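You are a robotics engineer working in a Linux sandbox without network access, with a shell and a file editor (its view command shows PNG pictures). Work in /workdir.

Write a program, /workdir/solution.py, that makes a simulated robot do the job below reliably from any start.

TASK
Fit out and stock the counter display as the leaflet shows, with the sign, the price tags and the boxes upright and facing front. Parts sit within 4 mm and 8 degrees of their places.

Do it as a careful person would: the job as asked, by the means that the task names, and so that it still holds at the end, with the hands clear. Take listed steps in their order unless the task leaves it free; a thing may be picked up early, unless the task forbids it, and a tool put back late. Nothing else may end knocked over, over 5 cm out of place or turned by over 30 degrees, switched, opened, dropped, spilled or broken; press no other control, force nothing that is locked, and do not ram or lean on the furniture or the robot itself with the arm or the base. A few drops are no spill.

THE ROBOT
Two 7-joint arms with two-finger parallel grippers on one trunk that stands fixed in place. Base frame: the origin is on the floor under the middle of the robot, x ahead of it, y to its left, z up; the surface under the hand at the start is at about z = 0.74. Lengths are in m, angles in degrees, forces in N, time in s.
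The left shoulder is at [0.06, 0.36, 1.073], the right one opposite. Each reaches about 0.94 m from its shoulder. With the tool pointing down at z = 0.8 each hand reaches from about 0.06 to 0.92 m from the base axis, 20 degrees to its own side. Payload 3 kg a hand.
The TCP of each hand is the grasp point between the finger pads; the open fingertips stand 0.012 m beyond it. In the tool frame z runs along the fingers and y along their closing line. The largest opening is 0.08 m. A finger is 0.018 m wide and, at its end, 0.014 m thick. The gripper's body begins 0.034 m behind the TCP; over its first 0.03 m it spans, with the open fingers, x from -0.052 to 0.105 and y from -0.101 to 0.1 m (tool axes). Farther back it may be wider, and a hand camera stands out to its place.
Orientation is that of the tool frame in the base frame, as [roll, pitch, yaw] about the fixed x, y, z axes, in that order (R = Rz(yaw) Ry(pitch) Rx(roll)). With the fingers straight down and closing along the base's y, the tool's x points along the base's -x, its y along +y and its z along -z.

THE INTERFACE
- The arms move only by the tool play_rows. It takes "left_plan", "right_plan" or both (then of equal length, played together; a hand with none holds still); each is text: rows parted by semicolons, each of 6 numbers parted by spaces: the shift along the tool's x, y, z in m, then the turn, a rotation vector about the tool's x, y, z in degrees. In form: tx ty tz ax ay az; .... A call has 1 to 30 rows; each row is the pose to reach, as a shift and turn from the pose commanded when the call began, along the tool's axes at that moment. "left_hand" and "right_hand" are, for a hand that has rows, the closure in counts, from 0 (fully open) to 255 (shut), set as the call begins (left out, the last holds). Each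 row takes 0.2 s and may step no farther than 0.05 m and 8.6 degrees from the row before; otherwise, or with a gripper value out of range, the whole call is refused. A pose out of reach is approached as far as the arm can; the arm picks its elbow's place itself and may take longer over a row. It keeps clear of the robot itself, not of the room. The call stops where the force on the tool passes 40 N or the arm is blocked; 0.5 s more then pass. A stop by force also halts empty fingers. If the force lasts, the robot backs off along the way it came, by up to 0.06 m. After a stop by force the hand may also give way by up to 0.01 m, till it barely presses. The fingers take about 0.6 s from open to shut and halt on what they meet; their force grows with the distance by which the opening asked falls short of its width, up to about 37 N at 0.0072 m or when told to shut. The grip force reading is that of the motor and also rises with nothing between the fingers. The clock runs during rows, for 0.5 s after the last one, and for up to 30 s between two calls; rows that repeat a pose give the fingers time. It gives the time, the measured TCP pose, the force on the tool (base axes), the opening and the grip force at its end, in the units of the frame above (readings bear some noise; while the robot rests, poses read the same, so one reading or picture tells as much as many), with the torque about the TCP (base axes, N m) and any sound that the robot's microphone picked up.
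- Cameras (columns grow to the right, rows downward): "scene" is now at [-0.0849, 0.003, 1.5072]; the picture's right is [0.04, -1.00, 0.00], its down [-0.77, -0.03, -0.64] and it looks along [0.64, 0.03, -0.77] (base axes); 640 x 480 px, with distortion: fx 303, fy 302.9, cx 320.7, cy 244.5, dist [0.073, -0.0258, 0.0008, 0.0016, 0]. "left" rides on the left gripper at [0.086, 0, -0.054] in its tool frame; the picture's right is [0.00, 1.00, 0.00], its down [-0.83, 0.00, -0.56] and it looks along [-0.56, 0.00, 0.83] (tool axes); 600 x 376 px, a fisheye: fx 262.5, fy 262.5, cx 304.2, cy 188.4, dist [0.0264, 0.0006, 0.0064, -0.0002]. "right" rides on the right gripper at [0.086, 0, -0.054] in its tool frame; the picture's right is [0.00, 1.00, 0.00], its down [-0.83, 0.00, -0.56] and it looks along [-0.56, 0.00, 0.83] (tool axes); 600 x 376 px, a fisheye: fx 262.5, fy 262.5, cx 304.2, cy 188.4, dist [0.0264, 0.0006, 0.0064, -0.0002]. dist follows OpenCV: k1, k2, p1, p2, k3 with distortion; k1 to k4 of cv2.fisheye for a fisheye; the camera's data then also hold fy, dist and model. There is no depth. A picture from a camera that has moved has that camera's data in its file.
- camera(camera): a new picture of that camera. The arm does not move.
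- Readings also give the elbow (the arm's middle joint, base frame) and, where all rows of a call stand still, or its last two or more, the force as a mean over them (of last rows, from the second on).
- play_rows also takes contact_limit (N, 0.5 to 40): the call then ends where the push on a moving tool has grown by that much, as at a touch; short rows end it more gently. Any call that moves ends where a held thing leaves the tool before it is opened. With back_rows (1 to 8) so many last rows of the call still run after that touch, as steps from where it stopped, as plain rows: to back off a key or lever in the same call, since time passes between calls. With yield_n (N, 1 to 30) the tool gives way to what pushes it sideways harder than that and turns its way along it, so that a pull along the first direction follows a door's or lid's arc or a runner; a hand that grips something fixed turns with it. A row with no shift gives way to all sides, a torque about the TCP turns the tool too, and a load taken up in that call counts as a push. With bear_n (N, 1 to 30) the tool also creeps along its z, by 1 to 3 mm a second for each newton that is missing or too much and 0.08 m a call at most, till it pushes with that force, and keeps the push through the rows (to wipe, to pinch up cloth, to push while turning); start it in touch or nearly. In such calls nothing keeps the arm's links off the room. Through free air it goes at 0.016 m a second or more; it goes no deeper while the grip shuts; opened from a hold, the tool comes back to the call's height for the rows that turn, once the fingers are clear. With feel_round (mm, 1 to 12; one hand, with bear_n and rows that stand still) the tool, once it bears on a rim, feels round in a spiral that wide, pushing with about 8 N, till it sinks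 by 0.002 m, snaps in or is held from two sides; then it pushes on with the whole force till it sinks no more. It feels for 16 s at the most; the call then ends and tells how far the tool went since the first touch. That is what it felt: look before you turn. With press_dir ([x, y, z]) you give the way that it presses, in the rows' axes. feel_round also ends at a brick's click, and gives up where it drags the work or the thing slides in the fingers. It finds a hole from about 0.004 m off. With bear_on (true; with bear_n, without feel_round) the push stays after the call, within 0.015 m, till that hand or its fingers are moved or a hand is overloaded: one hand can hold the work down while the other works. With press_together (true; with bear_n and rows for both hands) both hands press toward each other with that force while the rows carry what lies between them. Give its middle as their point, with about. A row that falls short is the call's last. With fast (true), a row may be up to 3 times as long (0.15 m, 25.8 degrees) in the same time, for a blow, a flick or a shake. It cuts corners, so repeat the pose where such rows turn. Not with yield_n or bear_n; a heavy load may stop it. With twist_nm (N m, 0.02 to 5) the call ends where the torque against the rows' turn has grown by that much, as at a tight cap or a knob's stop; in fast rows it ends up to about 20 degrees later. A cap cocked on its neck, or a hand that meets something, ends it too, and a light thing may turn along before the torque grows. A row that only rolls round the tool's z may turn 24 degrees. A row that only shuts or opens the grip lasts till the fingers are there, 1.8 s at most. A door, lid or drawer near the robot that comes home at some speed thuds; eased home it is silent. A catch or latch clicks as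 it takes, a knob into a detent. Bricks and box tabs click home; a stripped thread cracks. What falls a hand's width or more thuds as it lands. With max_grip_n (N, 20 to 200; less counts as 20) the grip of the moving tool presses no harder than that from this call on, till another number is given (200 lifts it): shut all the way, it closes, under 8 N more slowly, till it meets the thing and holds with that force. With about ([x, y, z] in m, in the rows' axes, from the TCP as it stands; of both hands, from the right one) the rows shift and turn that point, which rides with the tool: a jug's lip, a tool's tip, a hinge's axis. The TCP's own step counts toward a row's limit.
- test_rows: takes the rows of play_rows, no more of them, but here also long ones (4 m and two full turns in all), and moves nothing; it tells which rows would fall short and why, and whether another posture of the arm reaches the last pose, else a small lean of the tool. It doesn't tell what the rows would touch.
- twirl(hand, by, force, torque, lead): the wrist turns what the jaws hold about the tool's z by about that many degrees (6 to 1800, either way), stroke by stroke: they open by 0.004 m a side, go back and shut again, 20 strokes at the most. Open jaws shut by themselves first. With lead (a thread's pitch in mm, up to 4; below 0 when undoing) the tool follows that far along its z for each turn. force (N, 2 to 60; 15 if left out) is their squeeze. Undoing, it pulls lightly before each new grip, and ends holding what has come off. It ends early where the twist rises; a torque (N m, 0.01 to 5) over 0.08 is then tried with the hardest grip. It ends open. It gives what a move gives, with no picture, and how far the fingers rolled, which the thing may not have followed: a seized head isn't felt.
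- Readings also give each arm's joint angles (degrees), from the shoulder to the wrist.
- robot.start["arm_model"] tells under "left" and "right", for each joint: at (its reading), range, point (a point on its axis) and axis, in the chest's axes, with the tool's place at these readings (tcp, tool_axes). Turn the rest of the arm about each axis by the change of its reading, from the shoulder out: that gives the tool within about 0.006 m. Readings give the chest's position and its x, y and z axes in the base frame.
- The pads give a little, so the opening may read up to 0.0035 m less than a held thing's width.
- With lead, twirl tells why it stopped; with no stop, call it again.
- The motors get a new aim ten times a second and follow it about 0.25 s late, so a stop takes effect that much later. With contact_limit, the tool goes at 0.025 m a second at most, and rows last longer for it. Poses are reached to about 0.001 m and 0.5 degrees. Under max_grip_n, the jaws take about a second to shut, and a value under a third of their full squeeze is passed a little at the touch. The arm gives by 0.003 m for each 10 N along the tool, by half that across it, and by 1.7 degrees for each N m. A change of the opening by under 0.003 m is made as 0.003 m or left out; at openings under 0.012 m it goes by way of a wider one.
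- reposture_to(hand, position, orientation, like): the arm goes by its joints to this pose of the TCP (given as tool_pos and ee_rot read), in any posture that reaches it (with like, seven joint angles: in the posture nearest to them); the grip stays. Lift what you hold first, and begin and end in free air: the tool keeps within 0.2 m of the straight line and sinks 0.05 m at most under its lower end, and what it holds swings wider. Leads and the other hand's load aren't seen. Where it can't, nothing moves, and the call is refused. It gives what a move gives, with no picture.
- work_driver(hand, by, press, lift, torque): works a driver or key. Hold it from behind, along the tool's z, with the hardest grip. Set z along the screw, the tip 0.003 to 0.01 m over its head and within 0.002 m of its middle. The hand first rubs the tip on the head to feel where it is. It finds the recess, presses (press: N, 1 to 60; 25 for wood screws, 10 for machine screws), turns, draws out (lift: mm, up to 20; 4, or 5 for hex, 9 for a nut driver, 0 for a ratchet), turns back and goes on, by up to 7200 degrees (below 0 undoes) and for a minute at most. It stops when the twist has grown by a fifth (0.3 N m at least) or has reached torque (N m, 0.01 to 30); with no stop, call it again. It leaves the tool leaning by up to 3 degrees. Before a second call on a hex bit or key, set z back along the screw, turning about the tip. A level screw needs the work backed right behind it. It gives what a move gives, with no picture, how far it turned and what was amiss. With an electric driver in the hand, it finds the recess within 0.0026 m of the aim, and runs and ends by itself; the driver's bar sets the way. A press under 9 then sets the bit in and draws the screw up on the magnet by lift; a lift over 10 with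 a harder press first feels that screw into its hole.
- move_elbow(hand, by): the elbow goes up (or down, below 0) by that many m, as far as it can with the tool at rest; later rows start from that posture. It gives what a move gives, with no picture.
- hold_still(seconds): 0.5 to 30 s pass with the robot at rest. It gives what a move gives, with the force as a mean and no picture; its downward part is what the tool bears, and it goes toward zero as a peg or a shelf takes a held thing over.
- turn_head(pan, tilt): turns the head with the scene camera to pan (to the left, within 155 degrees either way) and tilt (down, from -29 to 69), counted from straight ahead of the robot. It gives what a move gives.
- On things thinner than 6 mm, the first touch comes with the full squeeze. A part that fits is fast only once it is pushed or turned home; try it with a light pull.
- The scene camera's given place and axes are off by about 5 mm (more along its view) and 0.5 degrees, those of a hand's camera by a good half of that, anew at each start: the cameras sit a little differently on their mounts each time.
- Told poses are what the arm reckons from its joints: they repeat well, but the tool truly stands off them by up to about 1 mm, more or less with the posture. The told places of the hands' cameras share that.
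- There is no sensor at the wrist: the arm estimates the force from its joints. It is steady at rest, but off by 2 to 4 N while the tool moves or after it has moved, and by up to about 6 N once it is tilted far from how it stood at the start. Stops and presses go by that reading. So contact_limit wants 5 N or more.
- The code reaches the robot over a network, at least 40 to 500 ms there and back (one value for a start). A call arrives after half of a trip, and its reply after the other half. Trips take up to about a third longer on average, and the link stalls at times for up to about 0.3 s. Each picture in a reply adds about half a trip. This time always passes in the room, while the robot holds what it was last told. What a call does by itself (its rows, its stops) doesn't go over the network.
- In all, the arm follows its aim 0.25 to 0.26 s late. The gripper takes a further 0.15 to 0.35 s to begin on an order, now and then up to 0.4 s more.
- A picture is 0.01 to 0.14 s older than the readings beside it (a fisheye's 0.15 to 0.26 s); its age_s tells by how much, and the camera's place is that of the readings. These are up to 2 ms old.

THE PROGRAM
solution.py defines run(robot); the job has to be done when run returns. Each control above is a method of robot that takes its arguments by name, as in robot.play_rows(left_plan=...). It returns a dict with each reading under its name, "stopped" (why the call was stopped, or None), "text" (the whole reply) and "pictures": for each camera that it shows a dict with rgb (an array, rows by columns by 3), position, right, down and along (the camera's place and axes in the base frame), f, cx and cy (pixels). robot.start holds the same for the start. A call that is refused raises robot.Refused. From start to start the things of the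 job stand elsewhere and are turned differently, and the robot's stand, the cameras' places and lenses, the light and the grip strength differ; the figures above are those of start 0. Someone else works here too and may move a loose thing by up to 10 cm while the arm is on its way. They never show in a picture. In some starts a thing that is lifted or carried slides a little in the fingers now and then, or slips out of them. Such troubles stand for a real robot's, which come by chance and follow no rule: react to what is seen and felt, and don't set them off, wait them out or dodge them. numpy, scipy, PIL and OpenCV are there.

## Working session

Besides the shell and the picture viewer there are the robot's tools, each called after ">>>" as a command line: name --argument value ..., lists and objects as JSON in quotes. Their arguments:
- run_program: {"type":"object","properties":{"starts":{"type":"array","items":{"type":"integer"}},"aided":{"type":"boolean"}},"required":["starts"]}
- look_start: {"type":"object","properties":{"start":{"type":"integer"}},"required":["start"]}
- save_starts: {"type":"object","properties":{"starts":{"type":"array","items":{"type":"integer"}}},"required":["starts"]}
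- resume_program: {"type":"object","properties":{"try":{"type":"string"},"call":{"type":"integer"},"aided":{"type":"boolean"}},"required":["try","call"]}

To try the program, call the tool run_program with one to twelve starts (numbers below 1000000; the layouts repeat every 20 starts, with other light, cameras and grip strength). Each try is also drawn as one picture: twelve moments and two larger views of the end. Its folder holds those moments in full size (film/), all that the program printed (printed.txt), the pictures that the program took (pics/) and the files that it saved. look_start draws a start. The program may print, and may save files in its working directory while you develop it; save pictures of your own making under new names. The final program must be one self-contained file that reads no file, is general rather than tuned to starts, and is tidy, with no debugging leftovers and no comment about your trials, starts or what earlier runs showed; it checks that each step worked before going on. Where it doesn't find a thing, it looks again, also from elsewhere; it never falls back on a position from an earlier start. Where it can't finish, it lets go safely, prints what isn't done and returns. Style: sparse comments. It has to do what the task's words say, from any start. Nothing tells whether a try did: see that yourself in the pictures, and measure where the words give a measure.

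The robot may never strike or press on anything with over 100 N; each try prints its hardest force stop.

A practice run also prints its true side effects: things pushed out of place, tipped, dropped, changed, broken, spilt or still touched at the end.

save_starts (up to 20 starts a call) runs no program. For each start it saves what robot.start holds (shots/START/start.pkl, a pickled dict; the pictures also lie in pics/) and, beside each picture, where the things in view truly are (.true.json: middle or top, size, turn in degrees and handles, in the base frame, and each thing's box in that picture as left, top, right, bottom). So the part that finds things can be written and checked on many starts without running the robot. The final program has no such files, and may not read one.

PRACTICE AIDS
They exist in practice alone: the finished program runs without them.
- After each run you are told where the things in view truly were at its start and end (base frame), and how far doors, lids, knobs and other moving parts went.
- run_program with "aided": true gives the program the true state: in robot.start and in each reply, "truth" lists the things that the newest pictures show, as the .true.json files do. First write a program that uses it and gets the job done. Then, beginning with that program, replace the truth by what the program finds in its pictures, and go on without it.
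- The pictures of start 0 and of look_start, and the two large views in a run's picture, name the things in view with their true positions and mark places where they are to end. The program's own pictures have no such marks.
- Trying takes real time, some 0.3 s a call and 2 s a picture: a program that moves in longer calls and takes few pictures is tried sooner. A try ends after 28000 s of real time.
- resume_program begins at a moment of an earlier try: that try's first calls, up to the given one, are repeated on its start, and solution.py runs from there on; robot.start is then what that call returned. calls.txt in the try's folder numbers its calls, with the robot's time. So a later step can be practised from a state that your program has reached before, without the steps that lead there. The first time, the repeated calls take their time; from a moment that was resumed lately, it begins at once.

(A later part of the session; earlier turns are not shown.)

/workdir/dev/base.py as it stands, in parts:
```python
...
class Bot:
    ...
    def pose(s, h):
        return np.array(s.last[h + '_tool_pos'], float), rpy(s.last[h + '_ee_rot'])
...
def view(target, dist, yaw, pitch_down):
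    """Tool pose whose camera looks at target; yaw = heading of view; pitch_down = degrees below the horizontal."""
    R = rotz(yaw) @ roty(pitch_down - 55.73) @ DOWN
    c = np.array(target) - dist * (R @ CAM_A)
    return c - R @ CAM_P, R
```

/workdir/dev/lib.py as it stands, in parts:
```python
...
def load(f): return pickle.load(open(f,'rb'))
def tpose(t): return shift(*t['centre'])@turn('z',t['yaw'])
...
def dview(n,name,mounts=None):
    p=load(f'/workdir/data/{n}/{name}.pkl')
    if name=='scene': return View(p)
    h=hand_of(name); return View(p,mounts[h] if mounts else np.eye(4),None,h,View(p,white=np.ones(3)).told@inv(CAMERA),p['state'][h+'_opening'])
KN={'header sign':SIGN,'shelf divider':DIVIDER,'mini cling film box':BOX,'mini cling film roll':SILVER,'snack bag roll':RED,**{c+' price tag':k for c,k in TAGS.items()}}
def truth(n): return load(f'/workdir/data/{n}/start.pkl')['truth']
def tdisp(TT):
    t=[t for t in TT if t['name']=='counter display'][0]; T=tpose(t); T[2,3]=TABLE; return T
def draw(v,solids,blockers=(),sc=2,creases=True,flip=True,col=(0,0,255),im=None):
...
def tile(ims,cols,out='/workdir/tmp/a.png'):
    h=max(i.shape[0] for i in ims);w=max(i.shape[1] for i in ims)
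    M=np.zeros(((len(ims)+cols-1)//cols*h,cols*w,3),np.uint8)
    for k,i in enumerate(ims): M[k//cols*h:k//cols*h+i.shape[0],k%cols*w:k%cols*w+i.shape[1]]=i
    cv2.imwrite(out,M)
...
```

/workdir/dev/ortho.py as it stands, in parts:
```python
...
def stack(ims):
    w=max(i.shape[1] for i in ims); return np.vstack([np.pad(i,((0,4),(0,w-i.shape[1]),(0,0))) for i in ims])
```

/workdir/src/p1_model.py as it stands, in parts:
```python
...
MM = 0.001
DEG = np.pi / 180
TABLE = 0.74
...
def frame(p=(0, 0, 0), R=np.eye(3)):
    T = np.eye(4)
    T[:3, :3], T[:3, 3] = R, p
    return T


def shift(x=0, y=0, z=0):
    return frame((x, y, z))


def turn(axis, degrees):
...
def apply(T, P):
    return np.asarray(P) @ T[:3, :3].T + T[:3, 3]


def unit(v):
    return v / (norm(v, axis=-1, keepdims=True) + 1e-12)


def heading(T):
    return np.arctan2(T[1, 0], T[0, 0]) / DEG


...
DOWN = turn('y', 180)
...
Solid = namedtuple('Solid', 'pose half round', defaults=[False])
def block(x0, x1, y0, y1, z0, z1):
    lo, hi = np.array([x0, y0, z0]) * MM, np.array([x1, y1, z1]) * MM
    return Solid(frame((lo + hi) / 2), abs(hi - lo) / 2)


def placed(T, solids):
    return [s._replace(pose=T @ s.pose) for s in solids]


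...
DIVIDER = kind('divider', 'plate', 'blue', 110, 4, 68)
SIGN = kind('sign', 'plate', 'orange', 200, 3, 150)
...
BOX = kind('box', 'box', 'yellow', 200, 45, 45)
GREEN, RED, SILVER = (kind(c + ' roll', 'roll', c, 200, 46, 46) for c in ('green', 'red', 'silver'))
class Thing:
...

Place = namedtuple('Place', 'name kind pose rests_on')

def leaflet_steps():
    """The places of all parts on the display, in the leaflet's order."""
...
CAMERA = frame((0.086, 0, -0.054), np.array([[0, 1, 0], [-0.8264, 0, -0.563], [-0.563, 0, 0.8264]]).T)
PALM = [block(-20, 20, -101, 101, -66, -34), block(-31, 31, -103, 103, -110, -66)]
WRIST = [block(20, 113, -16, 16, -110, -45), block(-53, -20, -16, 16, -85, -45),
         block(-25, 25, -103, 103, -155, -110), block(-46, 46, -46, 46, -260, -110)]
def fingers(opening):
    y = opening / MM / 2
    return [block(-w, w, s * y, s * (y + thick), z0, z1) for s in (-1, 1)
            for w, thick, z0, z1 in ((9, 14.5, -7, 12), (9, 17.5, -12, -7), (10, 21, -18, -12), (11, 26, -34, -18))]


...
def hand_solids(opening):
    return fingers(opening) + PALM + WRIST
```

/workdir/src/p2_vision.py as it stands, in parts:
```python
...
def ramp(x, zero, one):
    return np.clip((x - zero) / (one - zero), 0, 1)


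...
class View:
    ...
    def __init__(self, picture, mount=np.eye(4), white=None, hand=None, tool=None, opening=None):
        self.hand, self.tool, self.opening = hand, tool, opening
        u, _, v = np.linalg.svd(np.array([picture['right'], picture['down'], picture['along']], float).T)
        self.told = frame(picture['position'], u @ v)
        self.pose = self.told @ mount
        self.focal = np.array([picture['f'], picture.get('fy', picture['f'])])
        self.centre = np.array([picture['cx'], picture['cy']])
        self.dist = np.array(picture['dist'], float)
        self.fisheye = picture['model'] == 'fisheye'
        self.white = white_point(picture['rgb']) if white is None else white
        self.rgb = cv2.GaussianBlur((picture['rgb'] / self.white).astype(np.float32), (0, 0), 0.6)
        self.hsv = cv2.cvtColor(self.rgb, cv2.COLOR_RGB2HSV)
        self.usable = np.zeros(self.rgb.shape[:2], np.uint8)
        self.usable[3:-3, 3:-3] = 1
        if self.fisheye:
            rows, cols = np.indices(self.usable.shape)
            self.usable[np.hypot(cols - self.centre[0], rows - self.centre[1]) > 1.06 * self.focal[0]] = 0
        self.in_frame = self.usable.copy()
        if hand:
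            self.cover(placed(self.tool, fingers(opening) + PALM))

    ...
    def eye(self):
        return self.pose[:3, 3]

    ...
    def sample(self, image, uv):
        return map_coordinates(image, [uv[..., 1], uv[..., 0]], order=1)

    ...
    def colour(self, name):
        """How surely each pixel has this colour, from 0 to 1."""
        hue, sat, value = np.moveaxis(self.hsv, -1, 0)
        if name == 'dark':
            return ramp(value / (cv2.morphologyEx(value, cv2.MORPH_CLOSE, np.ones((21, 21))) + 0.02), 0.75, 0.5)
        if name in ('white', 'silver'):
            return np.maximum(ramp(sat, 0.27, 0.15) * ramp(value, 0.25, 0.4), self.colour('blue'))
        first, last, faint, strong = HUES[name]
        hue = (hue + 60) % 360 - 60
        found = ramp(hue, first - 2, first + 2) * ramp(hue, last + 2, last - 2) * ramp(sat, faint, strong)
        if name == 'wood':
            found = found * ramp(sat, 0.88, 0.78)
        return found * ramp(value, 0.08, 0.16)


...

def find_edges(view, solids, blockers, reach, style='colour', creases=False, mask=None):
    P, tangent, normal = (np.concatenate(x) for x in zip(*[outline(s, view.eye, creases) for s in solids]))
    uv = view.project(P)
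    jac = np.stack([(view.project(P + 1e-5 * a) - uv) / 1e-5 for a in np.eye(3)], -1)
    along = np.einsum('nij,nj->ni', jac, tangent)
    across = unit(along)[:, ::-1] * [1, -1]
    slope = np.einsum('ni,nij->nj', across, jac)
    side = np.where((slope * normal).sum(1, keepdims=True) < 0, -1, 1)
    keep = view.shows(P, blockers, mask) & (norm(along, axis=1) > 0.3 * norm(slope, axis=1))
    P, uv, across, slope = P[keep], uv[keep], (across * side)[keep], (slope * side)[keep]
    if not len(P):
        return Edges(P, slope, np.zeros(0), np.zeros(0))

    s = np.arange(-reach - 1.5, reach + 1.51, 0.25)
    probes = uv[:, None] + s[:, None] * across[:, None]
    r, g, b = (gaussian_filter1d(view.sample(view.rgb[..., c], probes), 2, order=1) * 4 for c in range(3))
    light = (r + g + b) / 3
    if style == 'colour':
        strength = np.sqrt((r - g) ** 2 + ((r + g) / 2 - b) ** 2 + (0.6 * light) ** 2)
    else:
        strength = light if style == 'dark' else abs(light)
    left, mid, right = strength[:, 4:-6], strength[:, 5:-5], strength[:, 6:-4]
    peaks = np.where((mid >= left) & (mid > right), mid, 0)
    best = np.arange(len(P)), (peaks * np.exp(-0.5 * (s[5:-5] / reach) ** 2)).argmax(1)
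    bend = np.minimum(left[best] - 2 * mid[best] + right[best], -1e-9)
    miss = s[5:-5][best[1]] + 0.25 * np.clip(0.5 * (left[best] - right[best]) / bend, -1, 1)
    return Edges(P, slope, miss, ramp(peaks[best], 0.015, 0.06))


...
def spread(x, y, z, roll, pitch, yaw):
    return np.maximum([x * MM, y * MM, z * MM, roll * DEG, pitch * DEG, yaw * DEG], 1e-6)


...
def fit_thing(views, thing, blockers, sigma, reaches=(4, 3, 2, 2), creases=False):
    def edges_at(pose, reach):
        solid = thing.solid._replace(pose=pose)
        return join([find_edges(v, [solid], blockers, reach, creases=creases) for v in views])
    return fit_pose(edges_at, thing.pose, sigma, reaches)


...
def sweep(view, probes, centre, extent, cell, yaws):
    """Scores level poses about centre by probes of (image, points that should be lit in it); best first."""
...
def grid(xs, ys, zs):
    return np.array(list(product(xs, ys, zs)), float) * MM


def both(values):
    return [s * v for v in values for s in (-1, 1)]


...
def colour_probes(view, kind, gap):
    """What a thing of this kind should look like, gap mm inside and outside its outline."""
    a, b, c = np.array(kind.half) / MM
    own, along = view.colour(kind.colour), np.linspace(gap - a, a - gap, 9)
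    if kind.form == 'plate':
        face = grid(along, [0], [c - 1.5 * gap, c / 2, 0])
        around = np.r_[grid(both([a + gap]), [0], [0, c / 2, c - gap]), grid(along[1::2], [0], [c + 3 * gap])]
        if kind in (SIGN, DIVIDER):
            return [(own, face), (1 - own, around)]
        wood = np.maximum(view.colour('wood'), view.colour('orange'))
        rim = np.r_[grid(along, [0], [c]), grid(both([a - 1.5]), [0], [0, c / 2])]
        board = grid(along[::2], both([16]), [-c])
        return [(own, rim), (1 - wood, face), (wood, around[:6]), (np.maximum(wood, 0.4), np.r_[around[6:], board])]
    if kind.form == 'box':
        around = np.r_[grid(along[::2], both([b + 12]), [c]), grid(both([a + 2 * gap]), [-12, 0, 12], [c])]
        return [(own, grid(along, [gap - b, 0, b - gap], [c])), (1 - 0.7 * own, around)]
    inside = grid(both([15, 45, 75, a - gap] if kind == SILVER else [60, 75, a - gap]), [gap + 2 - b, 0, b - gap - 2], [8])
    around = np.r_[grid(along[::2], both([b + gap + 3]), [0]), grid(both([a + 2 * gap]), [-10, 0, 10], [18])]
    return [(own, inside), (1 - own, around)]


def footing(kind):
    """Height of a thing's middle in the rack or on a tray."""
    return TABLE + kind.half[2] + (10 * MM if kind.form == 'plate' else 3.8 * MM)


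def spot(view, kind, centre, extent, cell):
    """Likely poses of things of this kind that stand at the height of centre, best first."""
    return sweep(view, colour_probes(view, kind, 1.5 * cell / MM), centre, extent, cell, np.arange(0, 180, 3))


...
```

View /workdir/tmp/a.png

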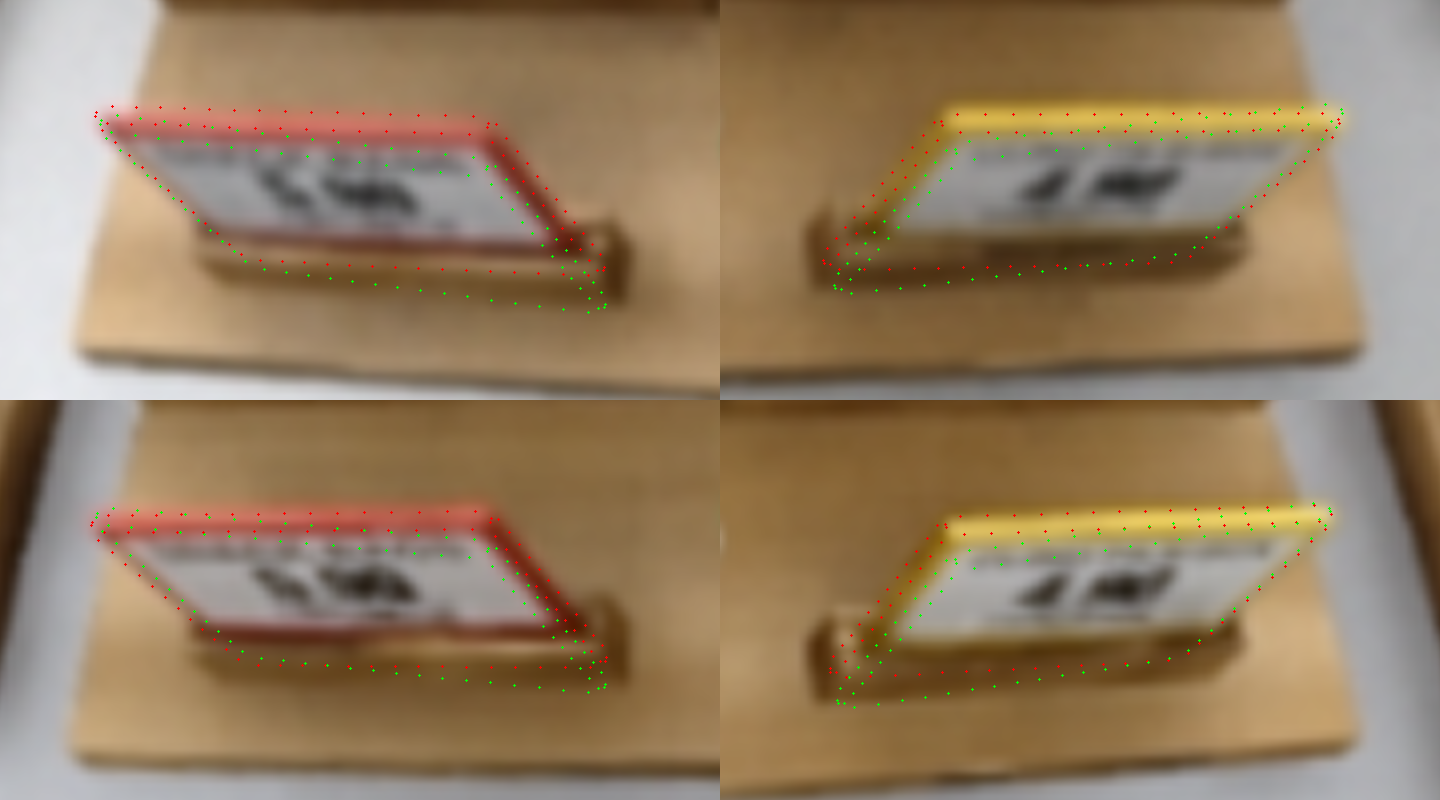

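```bash
cd /workdir && python3 - <<'E'
s=open('src/p2_vision.py').read()
s=s.replace("def find_edges(view, solids, blockers, reach, style='colour', creases=False, mask=None):\n",
'''def find_edges(view, solids, blockers, reach, style, creases=False, mask=None):
    """Seeks the solids' outline within reach pixels. The style is 'dark', 'light' or the solids' colour."""
''')
s=s.replace('''    if style == 'colour':
        strength = np.sqrt((r - g) ** 2 + ((r + g) / 2 - b) ** 2 + (0.6 * light) ** 2)
    else:
        strength = light if style == 'dark' else abs(light)
''','''    if style in ('dark', 'light'):
        strength = light if style == 'dark' else abs(light)
    else:
        strength = np.sqrt((r - g) ** 2 + ((r + g) / 2 - b) ** 2 + (0.6 * light) ** 2)
        trust = ramp(gaussian_filter1d(view.sample(view.colour(style), probes), 5, order=1) * 4, 0.08, 0.02)
''')
s=s.replace("    light = (r + g + b) / 3\n","    light, trust = (r + g + b) / 3, np.ones(r.shape)\n")
s=s.replace("peaks = np.where((mid >= left) & (mid > right), mid, 0)","peaks = np.where((mid >= left) & (mid > right), mid * trust[:, 5:-5], 0)")
s=s.replace("find_edges(v, [solid], blockers, reach, creases=creases)","find_edges(v, [solid], blockers, reach, thing.kind.colour, creases)")
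s=s.replace('''        """How surely each pixel has this colour, from 0 to 1."""
''','''        """How surely each pixel has this colour, from 0 to 1."""
        if name not in self.colours:
            self.colours[name] = self.classify(name)
        return self.colours[name]

    def classify(self, name):
''')
s=s.replace("cv2.COLOR_RGB2HSV)\n","cv2.COLOR_RGB2HSV)\n        self.colours = {}\n")
s=s.replace("return [(own, rim), (1 - wood","return [(cv2.dilate(own, np.ones((2, 2))), rim), (1 - wood")
s+='''
def spot_leaflet(view):
    """The leaflet on its stand: a leaning sheet with print on it and none around it."""
    value = view.hsv[..., 2]
    busy = ramp(cv2.blur(abs(value - cv2.blur(value, (5, 5))), (7, 7)), 0.012, 0.03)
    sheet = apply(LEAFLET.pose, grid(np.linspace(-190, 190, 9), [0], np.linspace(-120, 120, 7)))
    around = apply(LEAFLET.pose, np.r_[grid(np.linspace(-200, 200, 7), [0], [180]), grid(both([240]), [0], [30, 80, 130])])
    probes = [(busy, sheet.round(3)), (1 - busy, around.round(3)), (view.colour('white'), sheet.round(3))]
    return sweep(view, probes, (0.85, 0, TABLE), 0.8, 8 * MM, np.arange(-150, -29, 5))

'''
open('src/p2_vision.py','w').write(s)
s=open('src/p1_model.py').read()
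s=s.replace("Place = namedtuple","LEAFLET = Solid(turn('x', -30) @ shift(z=0.15), np.array([0.21, 0.005, 0.15]))\n\nPlace = namedtuple")
open('src/p1_model.py','w').write(s)
E
cat > src/p3_plan.py <<'E'

# ---------------------------------------------------------------- reach and clearance

class Chain:
    """One arm's kinematics, with the elbow kept up."""

    def __init__(self, start, hand):
        model = start['arm_model'][hand]
        chest = frame(start['chest position'], np.array(start['chest axes']).T)
        self.points = apply(chest, model['point'])
        self.axes = unit(np.array(model['axis']) @ chest[:3, :3].T)
        self.home = chest @ frame(model['tcp'], np.array(model['tool_axes']).T)
        self.zero = np.array(model['at']) * DEG
        self.low, self.high = (np.array(model['range']) + [6, -6]).T * DEG
        self.low[3] = 38 * DEG
        self.low[2] = self.high[2] = 0

    def forward(self, q):
        T, points, axes = np.tile(np.eye(4), (len(q), 1, 1)), [], []
        for point, axis, angle in zip(self.points, self.axes, (q - self.zero).T):
            points.append(T[:, :3, :3] @ point + T[:, :3, 3])
            axes.append(T[:, :3, :3] @ axis)
            joint = np.tile(np.eye(4), (len(q), 1, 1))
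            joint[:, :3, :3] = Rotation.from_rotvec(np.outer(angle, axis)).as_matrix()
            joint[:, :3, 3] = point - joint[:, :3, :3] @ point
            T = T @ joint
        return T @ self.home, np.stack(points, 1), np.stack(axes, 1)

    def bearings(self, T):
        """The direction from the shoulder to the wrist, and the tool's twist from it."""
        wrist = T[:, :3, 3] - 0.207 * T[:, :3, 2] - self.points[0]
        bearing, M = np.arctan2(wrist[:, 1], wrist[:, 0]), T @ DOWN
        return bearing, np.arctan2(M[:, 1, 0] - M[:, 0, 1], M[:, 0, 0] + M[:, 1, 1]) - bearing

    def solve(self, T):
        """Joint angles that come nearest to each pose, and whether they reach it."""
        (bearing, twist), (_, twist0) = self.bearings(T), self.bearings(self.home[None])
        q = np.tile(np.array([0, 25, 0, 100, 0, 55, 0]) * DEG, (len(T), 1))
        q[:, 0] = self.axes[0, 2] * bearing
        middle = (self.low[6] + self.high[6]) / 2
        q[:, 6] = (self.zero[6] + self.axes[6, 2] * (twist - twist0) - middle + np.pi) % (2 * np.pi) - np.pi + middle
        q = q.clip(self.low, self.high)
        for _ in range(22):
            at, points, axes = self.forward(q)
            swing = Rotation.from_matrix(T[:, :3, :3] @ at[:, :3, :3].transpose(0, 2, 1)).as_rotvec()
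            error = np.c_[T[:, :3, 3] - at[:, :3, 3], swing]
            J = np.concatenate([np.cross(axes, at[:, None, :3, 3] - points), axes], 2)
            free = np.ones(q.shape)
            for _ in range(2):
                K = J * free[..., None]
                step = np.linalg.solve(K @ K.transpose(0, 2, 1) + 3e-4 * np.eye(7), K @ error[..., None])[..., 0]
                free[((q <= self.low) & (step <= 0)) | ((q >= self.high) & (step >= 0))] = 0
            q = (q + step / np.maximum(abs(step).max(1, keepdims=True) / 0.35, 1)).clip(self.low, self.high)
        return q, (norm(error[:, :3], axis=1) < 0.5 * MM) & (norm(swing, axis=1) < 0.2 * DEG)

    def strain(self, T):
        """A cost for postures near the end of the arm's reach or of a joint's travel."""
        q, reached = self.solve(T)
        room = np.minimum(q - self.low, self.high - q)[:, [1, 4, 5, 6]].min(1) / DEG
        cost = 3 * ramp(q[:, 3] / DEG, 65, 38) ** 2 + 3 * ramp(room, 20, 0) ** 2 + 3 * ramp(abs(q[:, 4]) / DEG, 40, 130)
        return np.where(reached, cost, np.inf)


FAN = np.array([[0, np.cos(a), np.sin(a)] for a in np.arange(9, 180, 9) * DEG])


def clearance(poses, solids, obstacles):
    """For each pose, a lower bound of the gap between unrotated solids carried at it and the obstacles."""
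    centres, halves = np.array([s.pose[:3, 3] for s in solids]), np.array([s.half for s in solids])
    size = (norm(centres, axis=1) + norm(halves, axis=1)).max()
    gap = np.full(len(poses), 0.1)
    for obstacle in obstacles:
        T = inv(obstacle.pose) @ poses
        R = T[:, :3, :3]
        apart = abs(centres @ R.transpose(0, 2, 1) + T[:, None, :3, 3]) - halves @ abs(R).transpose(0, 2, 1)
        near = (apart - obstacle.half).max(2).min(1) < gap
        near &= norm(np.maximum(abs(T[:, :3, 3]) - obstacle.half, 0), axis=1) < size + gap
        if not near.any():
            continue
        T, R = T[near], R[near]
        own = R.transpose(0, 2, 1)
        fixed = np.r_[np.eye(3), FAN] if obstacle.round else np.eye(3)
        crossed = unit(np.cross(own[:, :, None], np.eye(3)).reshape(-1, 9, 3))
        n = np.concatenate([np.broadcast_to(fixed, (len(T), *fixed.shape)), own, crossed], 1)
        if obstacle.round:
            width = abs(n[..., 0]) * obstacle.half[0] + norm(n[..., 1:], axis=2) * obstacle.half[1]
        else:
            width = abs(n) @ obstacle.half
        width = width + (norm(n, axis=2) < 0.5)
        m = n @ R
        apart = abs(m @ centres.T + n @ T[:, :3, 3:]) - abs(m) @ halves.T - width[..., None]
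        gap[near] = np.minimum(gap[near], apart.max(1).min(1))
    return gap


def raised(T, height):
    return shift(z=height) @ T


def tightness(gap, enough):
    """A cost that grows as a gap in m falls under what is enough."""
    short = np.maximum(1 - gap / enough, 0)
    return np.where(gap > -2.5 * MM, 5 * short ** 2, np.inf)


# ---------------------------------------------------------------- choosing grasps

# The tool's pose at the pick and, in the thing's frame, at the place; the openings; the height of the release.
Grasp = namedtuple('Grasp', 'cost hand pick grip goal wide slack drop')


def grip_pose(along, height, side, lean, roll=0):
    return shift(along * MM) @ turn('x', roll) @ shift(z=height * MM) @ turn('z', side) @ turn('y', lean) @ DOWN


def grip_options(kind):
    """Ways to hold a thing, as (cost, along, height, side, lean): from above, over an end if possible."""
    a, _, c = np.array(kind.half) / MM
    if kind.form == 'plate':
        spots = [0] + both({SIGN: [30, 45, 60, 75, 88], DIVIDER: [15, 30, 44]}.get(kind, [12, 25]))
        heights, leans = {c - 8: 0, c - 16: 0.3}, [0] + both([10, 20, 30, 45, 60])
    else:
        spots, leans = [0] + both([25, 35, 45, 55, 65, 72, 80, 86]), [0] + both([10, 20, 30, 40])
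        heights = {c - 5: 0, c - 2: 0.4, c - 11: 0.1} if kind == BOX else {3: 0, 6: 0.5}
    options = []
    for along, height, side, lean in product(spots, heights, (0, 180), leans):
        end = apply(inv(grip_pose(along, height, side, lean) @ CAMERA), np.array([a if side else -a, 0, c]) * MM)
        blind = np.arctan2(-end[1], end[2]) > 33 * DEG
        cost = heights[height] + 1.5 * (along / a) ** 2 + (lean / 30) ** 2 + abs(lean) / 60 + 2.5 * blind
        options.append((cost, along, height, side, lean))
    options = np.array(options)
    grips = np.array([grip_pose(*o[1:]) for o in options])
    return options[clearance(grips, PALM + WRIST, [Thing(kind, np.eye(4)).solid]) > 7 * MM]


def release_options(kind, goal, obstacles):
    """Ways to set a thing down at goal, cheapest first, as (cost, grip option, roll, drop, opening)."""
    width, options = 2 * kind.half[1], grip_options(kind)
    rolls, drops = ([0] + both([8, 16, 24, 32, 40]), (0, 3, 6, 10)) if kind.form == 'roll' else ([0], [0])
    index, roll, drop = np.array(list(product(range(len(options)), rolls, drops))).T
    grips = np.array([grip_pose(*options[i, 1:], r) for i in range(len(options)) for r in rolls])
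    tools = goal @ np.repeat(grips, len(drops), 0)
    tools[:, 2, 3] += drop * MM
    cost = options[index, 0] + (roll / 35) ** 2 + abs(roll) / 100 + drop / 8
    body = clearance(tools, PALM + WRIST, obstacles)
    cost = cost + tightness(body - 2.5 * MM, 10 * MM)
    live = np.flatnonzero(np.isfinite(cost))
    slacks = np.array([14 * MM, 10 * MM]) if kind.form == 'plate' else np.array([10 * MM, 6 * MM, 3.5 * MM])
    tight = np.array([tightness(clearance(tools[live], fingers(width + s), obstacles), 3 * MM) + 0.15 * k
                      for k, s in enumerate(slacks)])
    cost, slack = cost[live] + tight.min(0), width + slacks[tight.argmin(0)]
    order = [k for k in np.argsort(cost) if np.isfinite(cost[k])]
    live = live[order]
    return cost[order], options[index[live], 1:], roll[live], drop[live] * MM, slack[order], tools[live]


def lift_height(kind):
    """How far a thing must rise to be clear of its holder or its neighbours' wedges."""
    return {SIGN: 42 * MM}.get(kind, 27 * MM)


def choose_grasp(chains, things, goal, others, hands=('left', 'right')):
    """The best way to take one of the things to goal, or None. others(thing) lists the obstacles."""
    kind = things[0].kind
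    width, rise = 2 * kind.half[1], lift_height(kind)
    flips = (0, 180) if kind.form == 'roll' or kind == DIVIDER else (0,)
    pick_rolls = (0, -15, 15, -30, 30) if kind.form == 'roll' else (0,)
    wides = width + np.array([26, 16] if kind.form == 'plate' else [26, 16, 9]) * MM
    around = others(things[0]) if len(things) == 1 else others(None)
    costs, options, rolls, drops, slacks, tools = release_options(kind, goal, around)
    best = None
    for hand, first in product(hands, range(0, len(costs), 500)):
        if best and costs[first] >= best[1].cost:
            continue
        chain, k = chains[hand], np.arange(first, min(first + 500, len(costs)))
        k = k[norm(tools[k, :3, 3] - 0.207 * tools[k, :3, 2] - chain.points[0], axis=1) < 0.815]
        if not len(k):
            continue
        cost = costs[k] + np.maximum(chain.strain(tools[k]), chain.strain(raised(tools[k], rise + 10 * MM)))
        k, cost = k[np.isfinite(cost)], cost[np.isfinite(cost)]
        for height in (12 * MM, rise + 10 * MM):
            cost += tightness(clearance(raised(tools[k], height), hand_solids(width), around), 2 * MM) / 2
        kept = {}
        for j in np.argsort(cost):
            if cost[j] < (best[1].cost if best else np.inf):
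                kept.setdefault(tuple(options[k[j]]), j)
        for thing in things if kept else ():
            trials = list(product(list(kept.values())[:60], flips, pick_rolls))
            picks = np.array([thing.pose @ turn('z', flip) @ grip_pose(*options[k[j]], r) for j, flip, r in trials])
            total = np.array([cost[j] + abs(r) / 20 for j, _, r in trials])
            total += np.maximum(chain.strain(picks), chain.strain(raised(picks, rise + 10 * MM)))
            near = others(thing)
            total += tightness(clearance(picks, PALM + WRIST, near) - 2.5 * MM, 12 * MM)
            tight = np.array([tightness(np.minimum(clearance(picks, fingers(w), near), (w - width) / 2), 7 * MM) + 0.05 * n
                              for n, w in enumerate(wides)])
            total += tight.min(0) + norm(picks[:, :2, 3] - chain.points[0, :2], axis=1)
            n = total.argmin()
            if total[n] < (best[1].cost if best else np.inf):
                i = k[trials[n][0]]
                grip = grip_pose(*options[i], rolls[i])
                best = thing, Grasp(total[n], hand, inv(thing.pose) @ picks[n], grip, goal,
                                    wides[tight[:, n].argmin()], slacks[i], drops[i])
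    return best

E
cat > tmp/t9.py <<'E'
exec(open('/workdir/dev/lib.py').read())
cal=load('tmp/cal.pkl'); W={}; ims=[]
for n in range(20):
    TT=truth(n); m=cal[n][1]; things=[Thing(KN[t['name']],tpose(t)) for t in TT if t['name'] in KN and 'snack' not in t['name']]
    for pic,K in (('red',RED),('green',GREEN)):
        v=dview(n,pic,m); a=v.pose[:3,2]; z=footing(K); c=v.eye+a*(z-v.eye[2])/a[2]
        things+=[Thing(K,fit_thing([v],Thing(K,T),[],spread(10,10,.3,0,0,5)).pose) for sc,T in spot(v,K,c,0.28,2*MM)[:3]]
    v=dview(n,'scene'); c=spot_leaflet(v); print(n,[round(float(x[0]),2) for x in c[:2]],c[0][1][:2,3],heading(c[0][1]))
    W[n]=(tdisp(TT),[(t.kind.name,t.pose) for t in things],c[0][1]); ims.append(draw(v,placed(c[0][1],[LEAFLET]),sc=1)[30:270,100:500])
pickle.dump(W,open('tmp/worlds.pkl','wb')); tile(ims,4)
E
python3 tmp/t9.py | awk '{printf "%s | ", $0}'; python3 tmp/t7.py | tail -9
```

```text
0 [0.91, 0.88] [0.84 0.4 ] -70.0 | 1 [0.91, 0.87] [0.85 0.41] -70.0 | 2 [0.9, 0.87] [0.84 0.55] -70.0 | 3 [0.9, 0.87] [0.87 0.48] -85.0 | 4 [0.93, 0.91] [0.81 0.45] -70.0 | 5 [0.91, 0.85] [0.87 0.48] -70.0 | 6 [0.9, 0.87] [0.84 0.48] -75.0 | 7 [0.92, 0.89] [0.83 0.51] -75.0 | 8 [0.93, 0.88] [0.87 0.51] -70.0 | 9 [0.93, 0.89] [0.89 0.49] -70.0 | 10 [0.9, 0.87] [0.85 0.4 ] -70.0 | 11 [0.92, 0.91] [0.91 0.38] -70.0 | 12 [0.92, 0.88] [0.93 0.53] -70.0 | 13 [0.85, 0.81] [0.83 0.43] -80.0 | 14 [0.88, 0.86] [0.95 0.41] -80.0 | 15 [0.92, 0.86] [0.87 0.51] -75.0 | 16 [0.92, 0.89] [0.89 0.42] -70.0 | 17 [0.85, 0.8] [0.87 0.42] -75.0 | 18 [0.9, 0.86] [0.85 0.55] -70.0 | 19 [0.92, 0.88] [0.96 0.4 ] -70.0 | sign 20 [ 0.62  1.16 -0.   -0.34  0.99] [0.54 0.83 0.02 0.45 0.06] [1.53 2.71 0.07 0.93 1.  ]
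divider 40 [ 0.65  0.66 -0.01 -0.25  1.  ] [1.16 1.23 0.   0.58 0.04] [2.98 3.71 0.01 1.6  1.  ]
yellow tag 20 [ 0.65  1.06 -0.    0.19  0.97] [0.83 0.91 0.   0.35 0.03] [2.08 2.56 0.01 1.18 1.  ]
green tag 20 [ 0.59  0.99 -0.   -0.2   0.97] [0.57 0.89 0.   0.44 0.06] [1.18 1.92 0.01 1.08 1.  ]
white tag 20 [ 0.7   1.03  0.   -0.25  1.  ] [0.7  0.81 0.   0.4  0.  ] [2.05 1.99 0.01 1.07 1.  ]
red tag 20 [-0.11  1.39 -0.   -0.64  0.97] [0.5  1.08 0.   0.42 0.03] [1.52 3.26 0.01 1.2  1.  ]
box 80 [ 0.91  0.01  0.31 -0.02  0.89] [1.07 0.73 0.01 0.32 0.09] [4.84 1.83 0.33 0.66 1.  ]
silver roll 60 [ 2.89 -0.41 -0.21  0.01  0.86] [0.65 0.7  0.   0.28 0.02] [5.01 2.31 0.23 0.65 0.94]
red roll 20 [-2.18 -0.71 -0.24  0.17  0.85] [0.94 0.97 0.01 0.29 0.04] [3.42 2.55 0.25 0.67 0.9 ]
```

View /workdir/tmp/a.png

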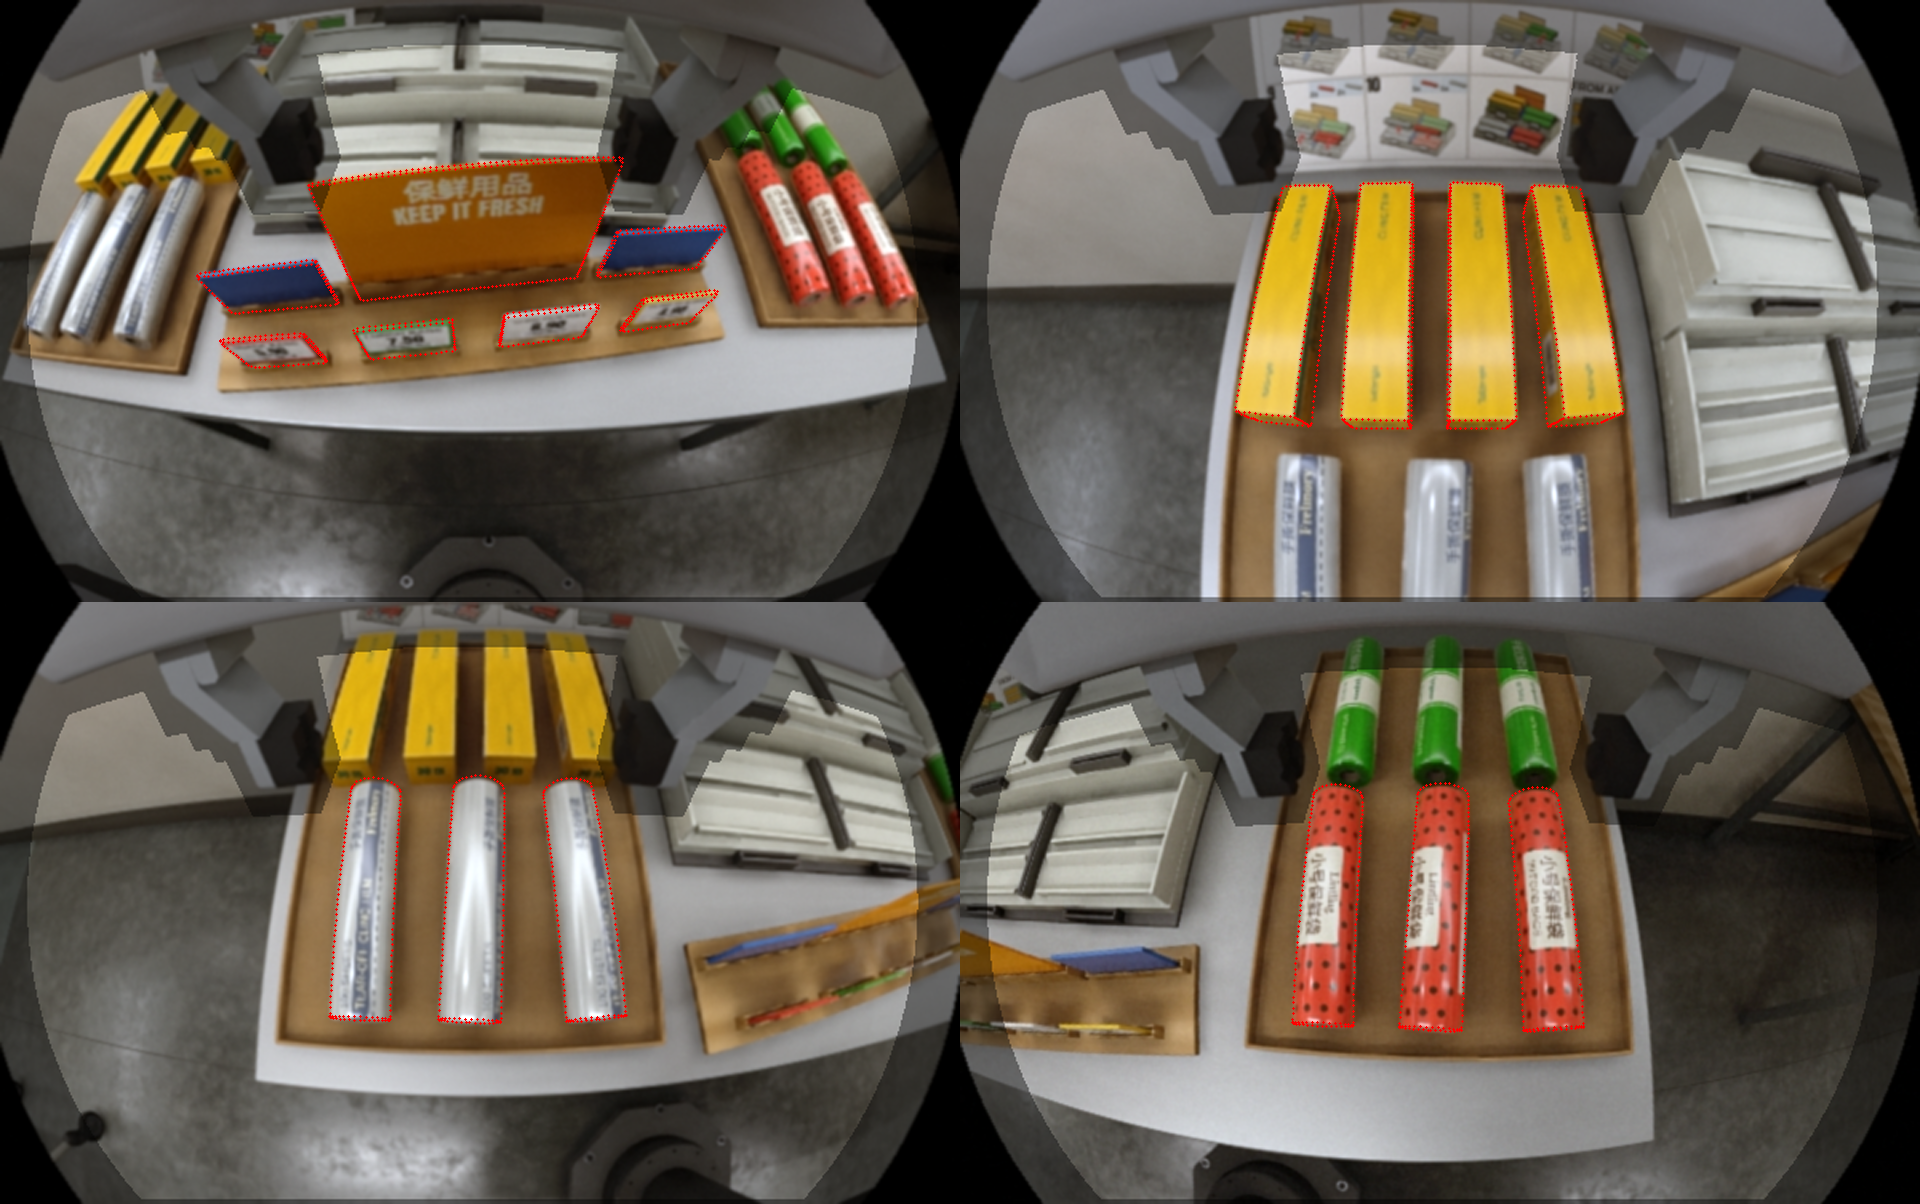

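```bash
cd /workdir && cat > tmp/t10.py <<'E'
exec(open('/workdir/dev/lib.py').read())
W=load('tmp/worlds.pkl'); cal=load('tmp/cal.pkl'); ims=[]
for n in (0,13,19):
    v=dview(n,'scene'); ims.append(draw(v,placed(W[n][2],[LEAFLET]),sc=2)[120:500,180:780])
for n in (0,13,19):
    v=dview(n,'leaflet',cal[n][1]); ims.append(draw(v,placed(W[n][2],[LEAFLET]),sc=1))
tile(ims,3)
E
python3 tmp/t10.py
cat > tmp/t11.py <<'E'
exec(open('/workdir/dev/lib.py').read())
W=load('tmp/worlds.pkl'); KK={k.name:k for k in KN.values()}; KK[GREEN.name]=GREEN
for n in map(int,sys.argv[1:]):
    D,th,L=W[n]; things=[Thing(KK[k],T) for k,T in th]; st=load(f'data/{n}/start.pkl'); chains={h:Chain(st,h) for h in('left','right')}; done=[]
    print('layout',n)
    for pl in leaflet_steps():
        t0=time.time(); mine=[t for t in things if t.kind==pl.kind]
        others=lambda x:placed(D,DISPLAY)+[t.solid for t in things+done if t is not x]+[block(0,2000,-1000,1000,700,752)]
        b=choose_grasp(chains,mine,D@pl.pose,others)
        if not b: print(pl.name,'NONE'); t=mine[0]
        else:
            t,g=b; z=g.grip[:3,2]; tool=raised(g.goal@g.grip,g.drop); o=others(t); q=chains[g.hand].solve(np.array([t.pose@g.pick,tool]))[0]/DEG
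            print('%-19s %s c%4.1f s%4.0f cam%+d lean%4.0f roll%4.0f drop%2.0f slack%5.1f fing%5.1f body%5.1f elb %3.0f %3.0f j7 %4.0f %4.0f  %.1fs'%(pl.name,g.hand[0],g.cost,g.grip[0,3]/MM,np.sign(g.grip[0,0]),np.arcsin(z[0])/DEG,np.arctan2(z[1],-z[2])/DEG,g.drop/MM,g.slack/MM,clearance(tool[None],fingers(g.slack),o)[0]/MM,clearance(tool[None],PALM+WRIST,o)[0]/MM,*q[:,3],*q[:,6],time.time()-t0))
        things.remove(t); done.append(Thing(t.kind,D@pl.pose))
E
python3 tmp/t11.py 13 7
```

```text
layout 13
upper divider       r c 0.4 s   0 cam-1 lean   0 roll   0 drop 0 slack 18.0 fing 33.0 body 64.8 elb 161  79 j7  -54   30  0.4s
lower divider       l c 0.7 s -15 cam-1 lean -10 roll   0 drop 0 slack 18.0 fing 31.6 body 41.3 elb 164 119 j7  -38   30  0.2s
sign                l c 0.6 s -30 cam-1 lean   0 roll   0 drop 0 slack 17.0 fing 61.6 body100.0 elb 153  74 j7  -45  -64  0.2s
yellow tag          r c 0.5 s -12 cam+1 lean  -0 roll   0 drop 0 slack 17.0 fing 22.6 body 11.6 elb 166  74 j7  -45  -49  0.2s
green tag           l c 0.4 s   0 cam-1 lean   0 roll   0 drop 0 slack 17.0 fing 22.6 body 11.6 elb 162  91 j7  -41  -49  0.2s
white tag           r c 0.4 s   0 cam+1 lean  -0 roll   0 drop 0 slack 17.0 fing 23.0 body 12.0 elb 153 107 j7  -35  -41  0.2s
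red tag             r c 0.6 s   0 cam+1 lean  -0 roll   0 drop 0 slack 17.0 fing 23.0 body 40.7 elb 114 139 j7  -23  -58  0.2s
box, back           l c 1.1 s -45 cam-1 lean   0 roll   0 drop 0 slack 55.0 fing 28.0 body 11.5 elb 122 103 j7  -23  -73  0.4s
box, front          l c 7.8 s -35 cam-1 lean   0 roll   0 drop 0 slack 48.5 fing -0.2 body 16.5 elb 128 116 j7   -7  -70  0.4s
box, top back       l c 0.7 s -35 cam-1 lean   0 roll   0 drop 0 slack 55.0 fing 28.0 body 16.5 elb 125 102 j7  -13  -72  0.3s
box, top front      l c 7.9 s -86 cam-1 lean   0 roll   0 drop 0 slack 48.5 fing -0.2 body 29.0 elb 138 119 j7    3  -75  0.3s
green roll, back    r c 1.1 s  45 cam+1 lean  -0 roll   0 drop 0 slack 56.0 fing 14.0 body 11.5 elb 121  91 j7   -6  -72  3.8s
green roll, front   r c 3.1 s  72 cam+1 lean  -0 roll  24 drop 3 slack 52.0 fing  3.5 body 16.0 elb 128 123 j7   -1  -37  5.0s
green roll, top     r c 1.3 s  35 cam+1 lean  -0 roll   0 drop 0 slack 56.0 fing  5.0 body 16.5 elb 115  99 j7  -17  -71  2.6s
red roll, back      l c 5.2 s  65 cam+1 lean -10 roll  32 drop10 slack 56.0 fing  2.5 body 12.1 elb  68  92 j7   80 -175  1.6s
red roll, front     r c 3.7 s  55 cam+1 lean  -0 roll  16 drop10 slack 52.0 fing  3.4 body 18.5 elb 164 140 j7  -10  -15  5.1s
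silver roll, back   r c11.4 s -72 cam-1 lean   0 roll  40 drop10 slack 49.5 fing  3.2 body  2.4 elb  63  87 j7   68 -164  0.8s
silver roll, front  l c 4.2 s -55 cam-1 lean   0 roll  16 drop10 slack 52.0 fing  3.4 body 18.5 elb 164 145 j7  -30   -2  2.2s
red roll, top       r c 2.1 s  25 cam+1 lean  -0 roll   8 drop 6 slack 56.0 fing  6.3 body 10.5 elb 154 134 j7  -25  -55  3.1s
silver roll, top    l c 3.4 s -25 cam-1 lean   0 roll  16 drop10 slack 56.0 fing  4.8 body  8.8 elb 165 144 j7  -18  -26  1.6s
layout 7
upper divider       l c 1.8 s -30 cam+1 lean  20 roll  -0 drop 0 slack 18.0 fing 30.6 body 70.1 elb 116  81 j7  -21  -58  0.3s
lower divider       l c 2.5 s -30 cam-1 lean -20 roll   0 drop 0 slack 18.0 fing 22.6 body 42.4 elb 165  78 j7  -29   96  0.2s
sign                l c 0.5 s -30 cam-1 lean   0 roll   0 drop 0 slack 17.0 fing 61.6 body100.0 elb 163 102 j7  -55    9  0.2s
yellow tag          r c 0.4 s   0 cam+1 lean  -0 roll   0 drop 0 slack 17.0 fing 22.6 body 11.6 elb 154  72 j7  -39 -141  0.2s
green tag           l c 3.8 s  12 cam+1 lean  20 roll  -0 drop 0 slack 17.0 fing 12.2 body 38.5 elb 162  62 j7   31 -156  0.1s
white tag           l c 0.4 s   0 cam-1 lean   0 roll   0 drop 0 slack 17.0 fing 23.0 body 40.7 elb 159  94 j7  -39   35  0.2s
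red tag             r c 4.4 s -25 cam+1 lean  20 roll  -0 drop 0 slack 17.0 fing 20.6 body 16.1 elb  52  46 j7  -17 -149  0.1s
box, back           l c 1.1 s -45 cam-1 lean   0 roll   0 drop 0 slack 55.0 fing 28.0 body 11.5 elb 131 131 j7   -8   16  0.6s
box, front          l c 7.4 s -35 cam-1 lean   0 roll   0 drop 0 slack 48.5 fing -0.2 body 16.5 elb 112 125 j7  -32   21  0.5s
box, top back       l c 1.5 s -35 cam-1 lean   0 roll   0 drop 0 slack 55.0 fing 28.0 body 16.5 elb 126 128 j7  -17   15  0.5s
box, top front      l c 7.1 s -35 cam-1 lean   0 roll   0 drop 0 slack 48.5 fing -0.2 body 16.5 elb 120 124 j7  -23   21  0.4s
green roll, back NONE
green roll, front NONE
green roll, top NONE
red roll, back      l c15.3 s -86 cam-1 lean   0 roll  24 drop10 slack 49.5 fing -0.2 body  4.5 elb 100  44 j7   64   35  0.7s
red roll, front     r c 5.0 s -80 cam-1 lean   0 roll  24 drop10 slack 56.0 fing  7.1 body  9.3 elb 165  52 j7   -7    7  1.3s
silver roll, back   l c10.0 s -72 cam-1 lean   0 roll  40 drop10 slack 49.5 fing  3.2 body  2.4 elb 166 100 j7  -38   59  0.7s
silver roll, front  l c 2.9 s -72 cam-1 lean   0 roll  24 drop 3 slack 52.0 fing  3.5 body 16.0 elb 156 100 j7  -45   55  1.9s
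red roll, top       l c 3.0 s -55 cam-1 lean  10 roll   8 drop 6 slack 56.0 fing  4.9 body 13.4 elb  77  58 j7   71   33  1.4s
silver roll, top    l c 3.2 s  25 cam+1 lean  -0 roll  16 drop10 slack 56.0 fing  4.8 body  8.8 elb 166  90 j7  -16 -138  1.7s
```

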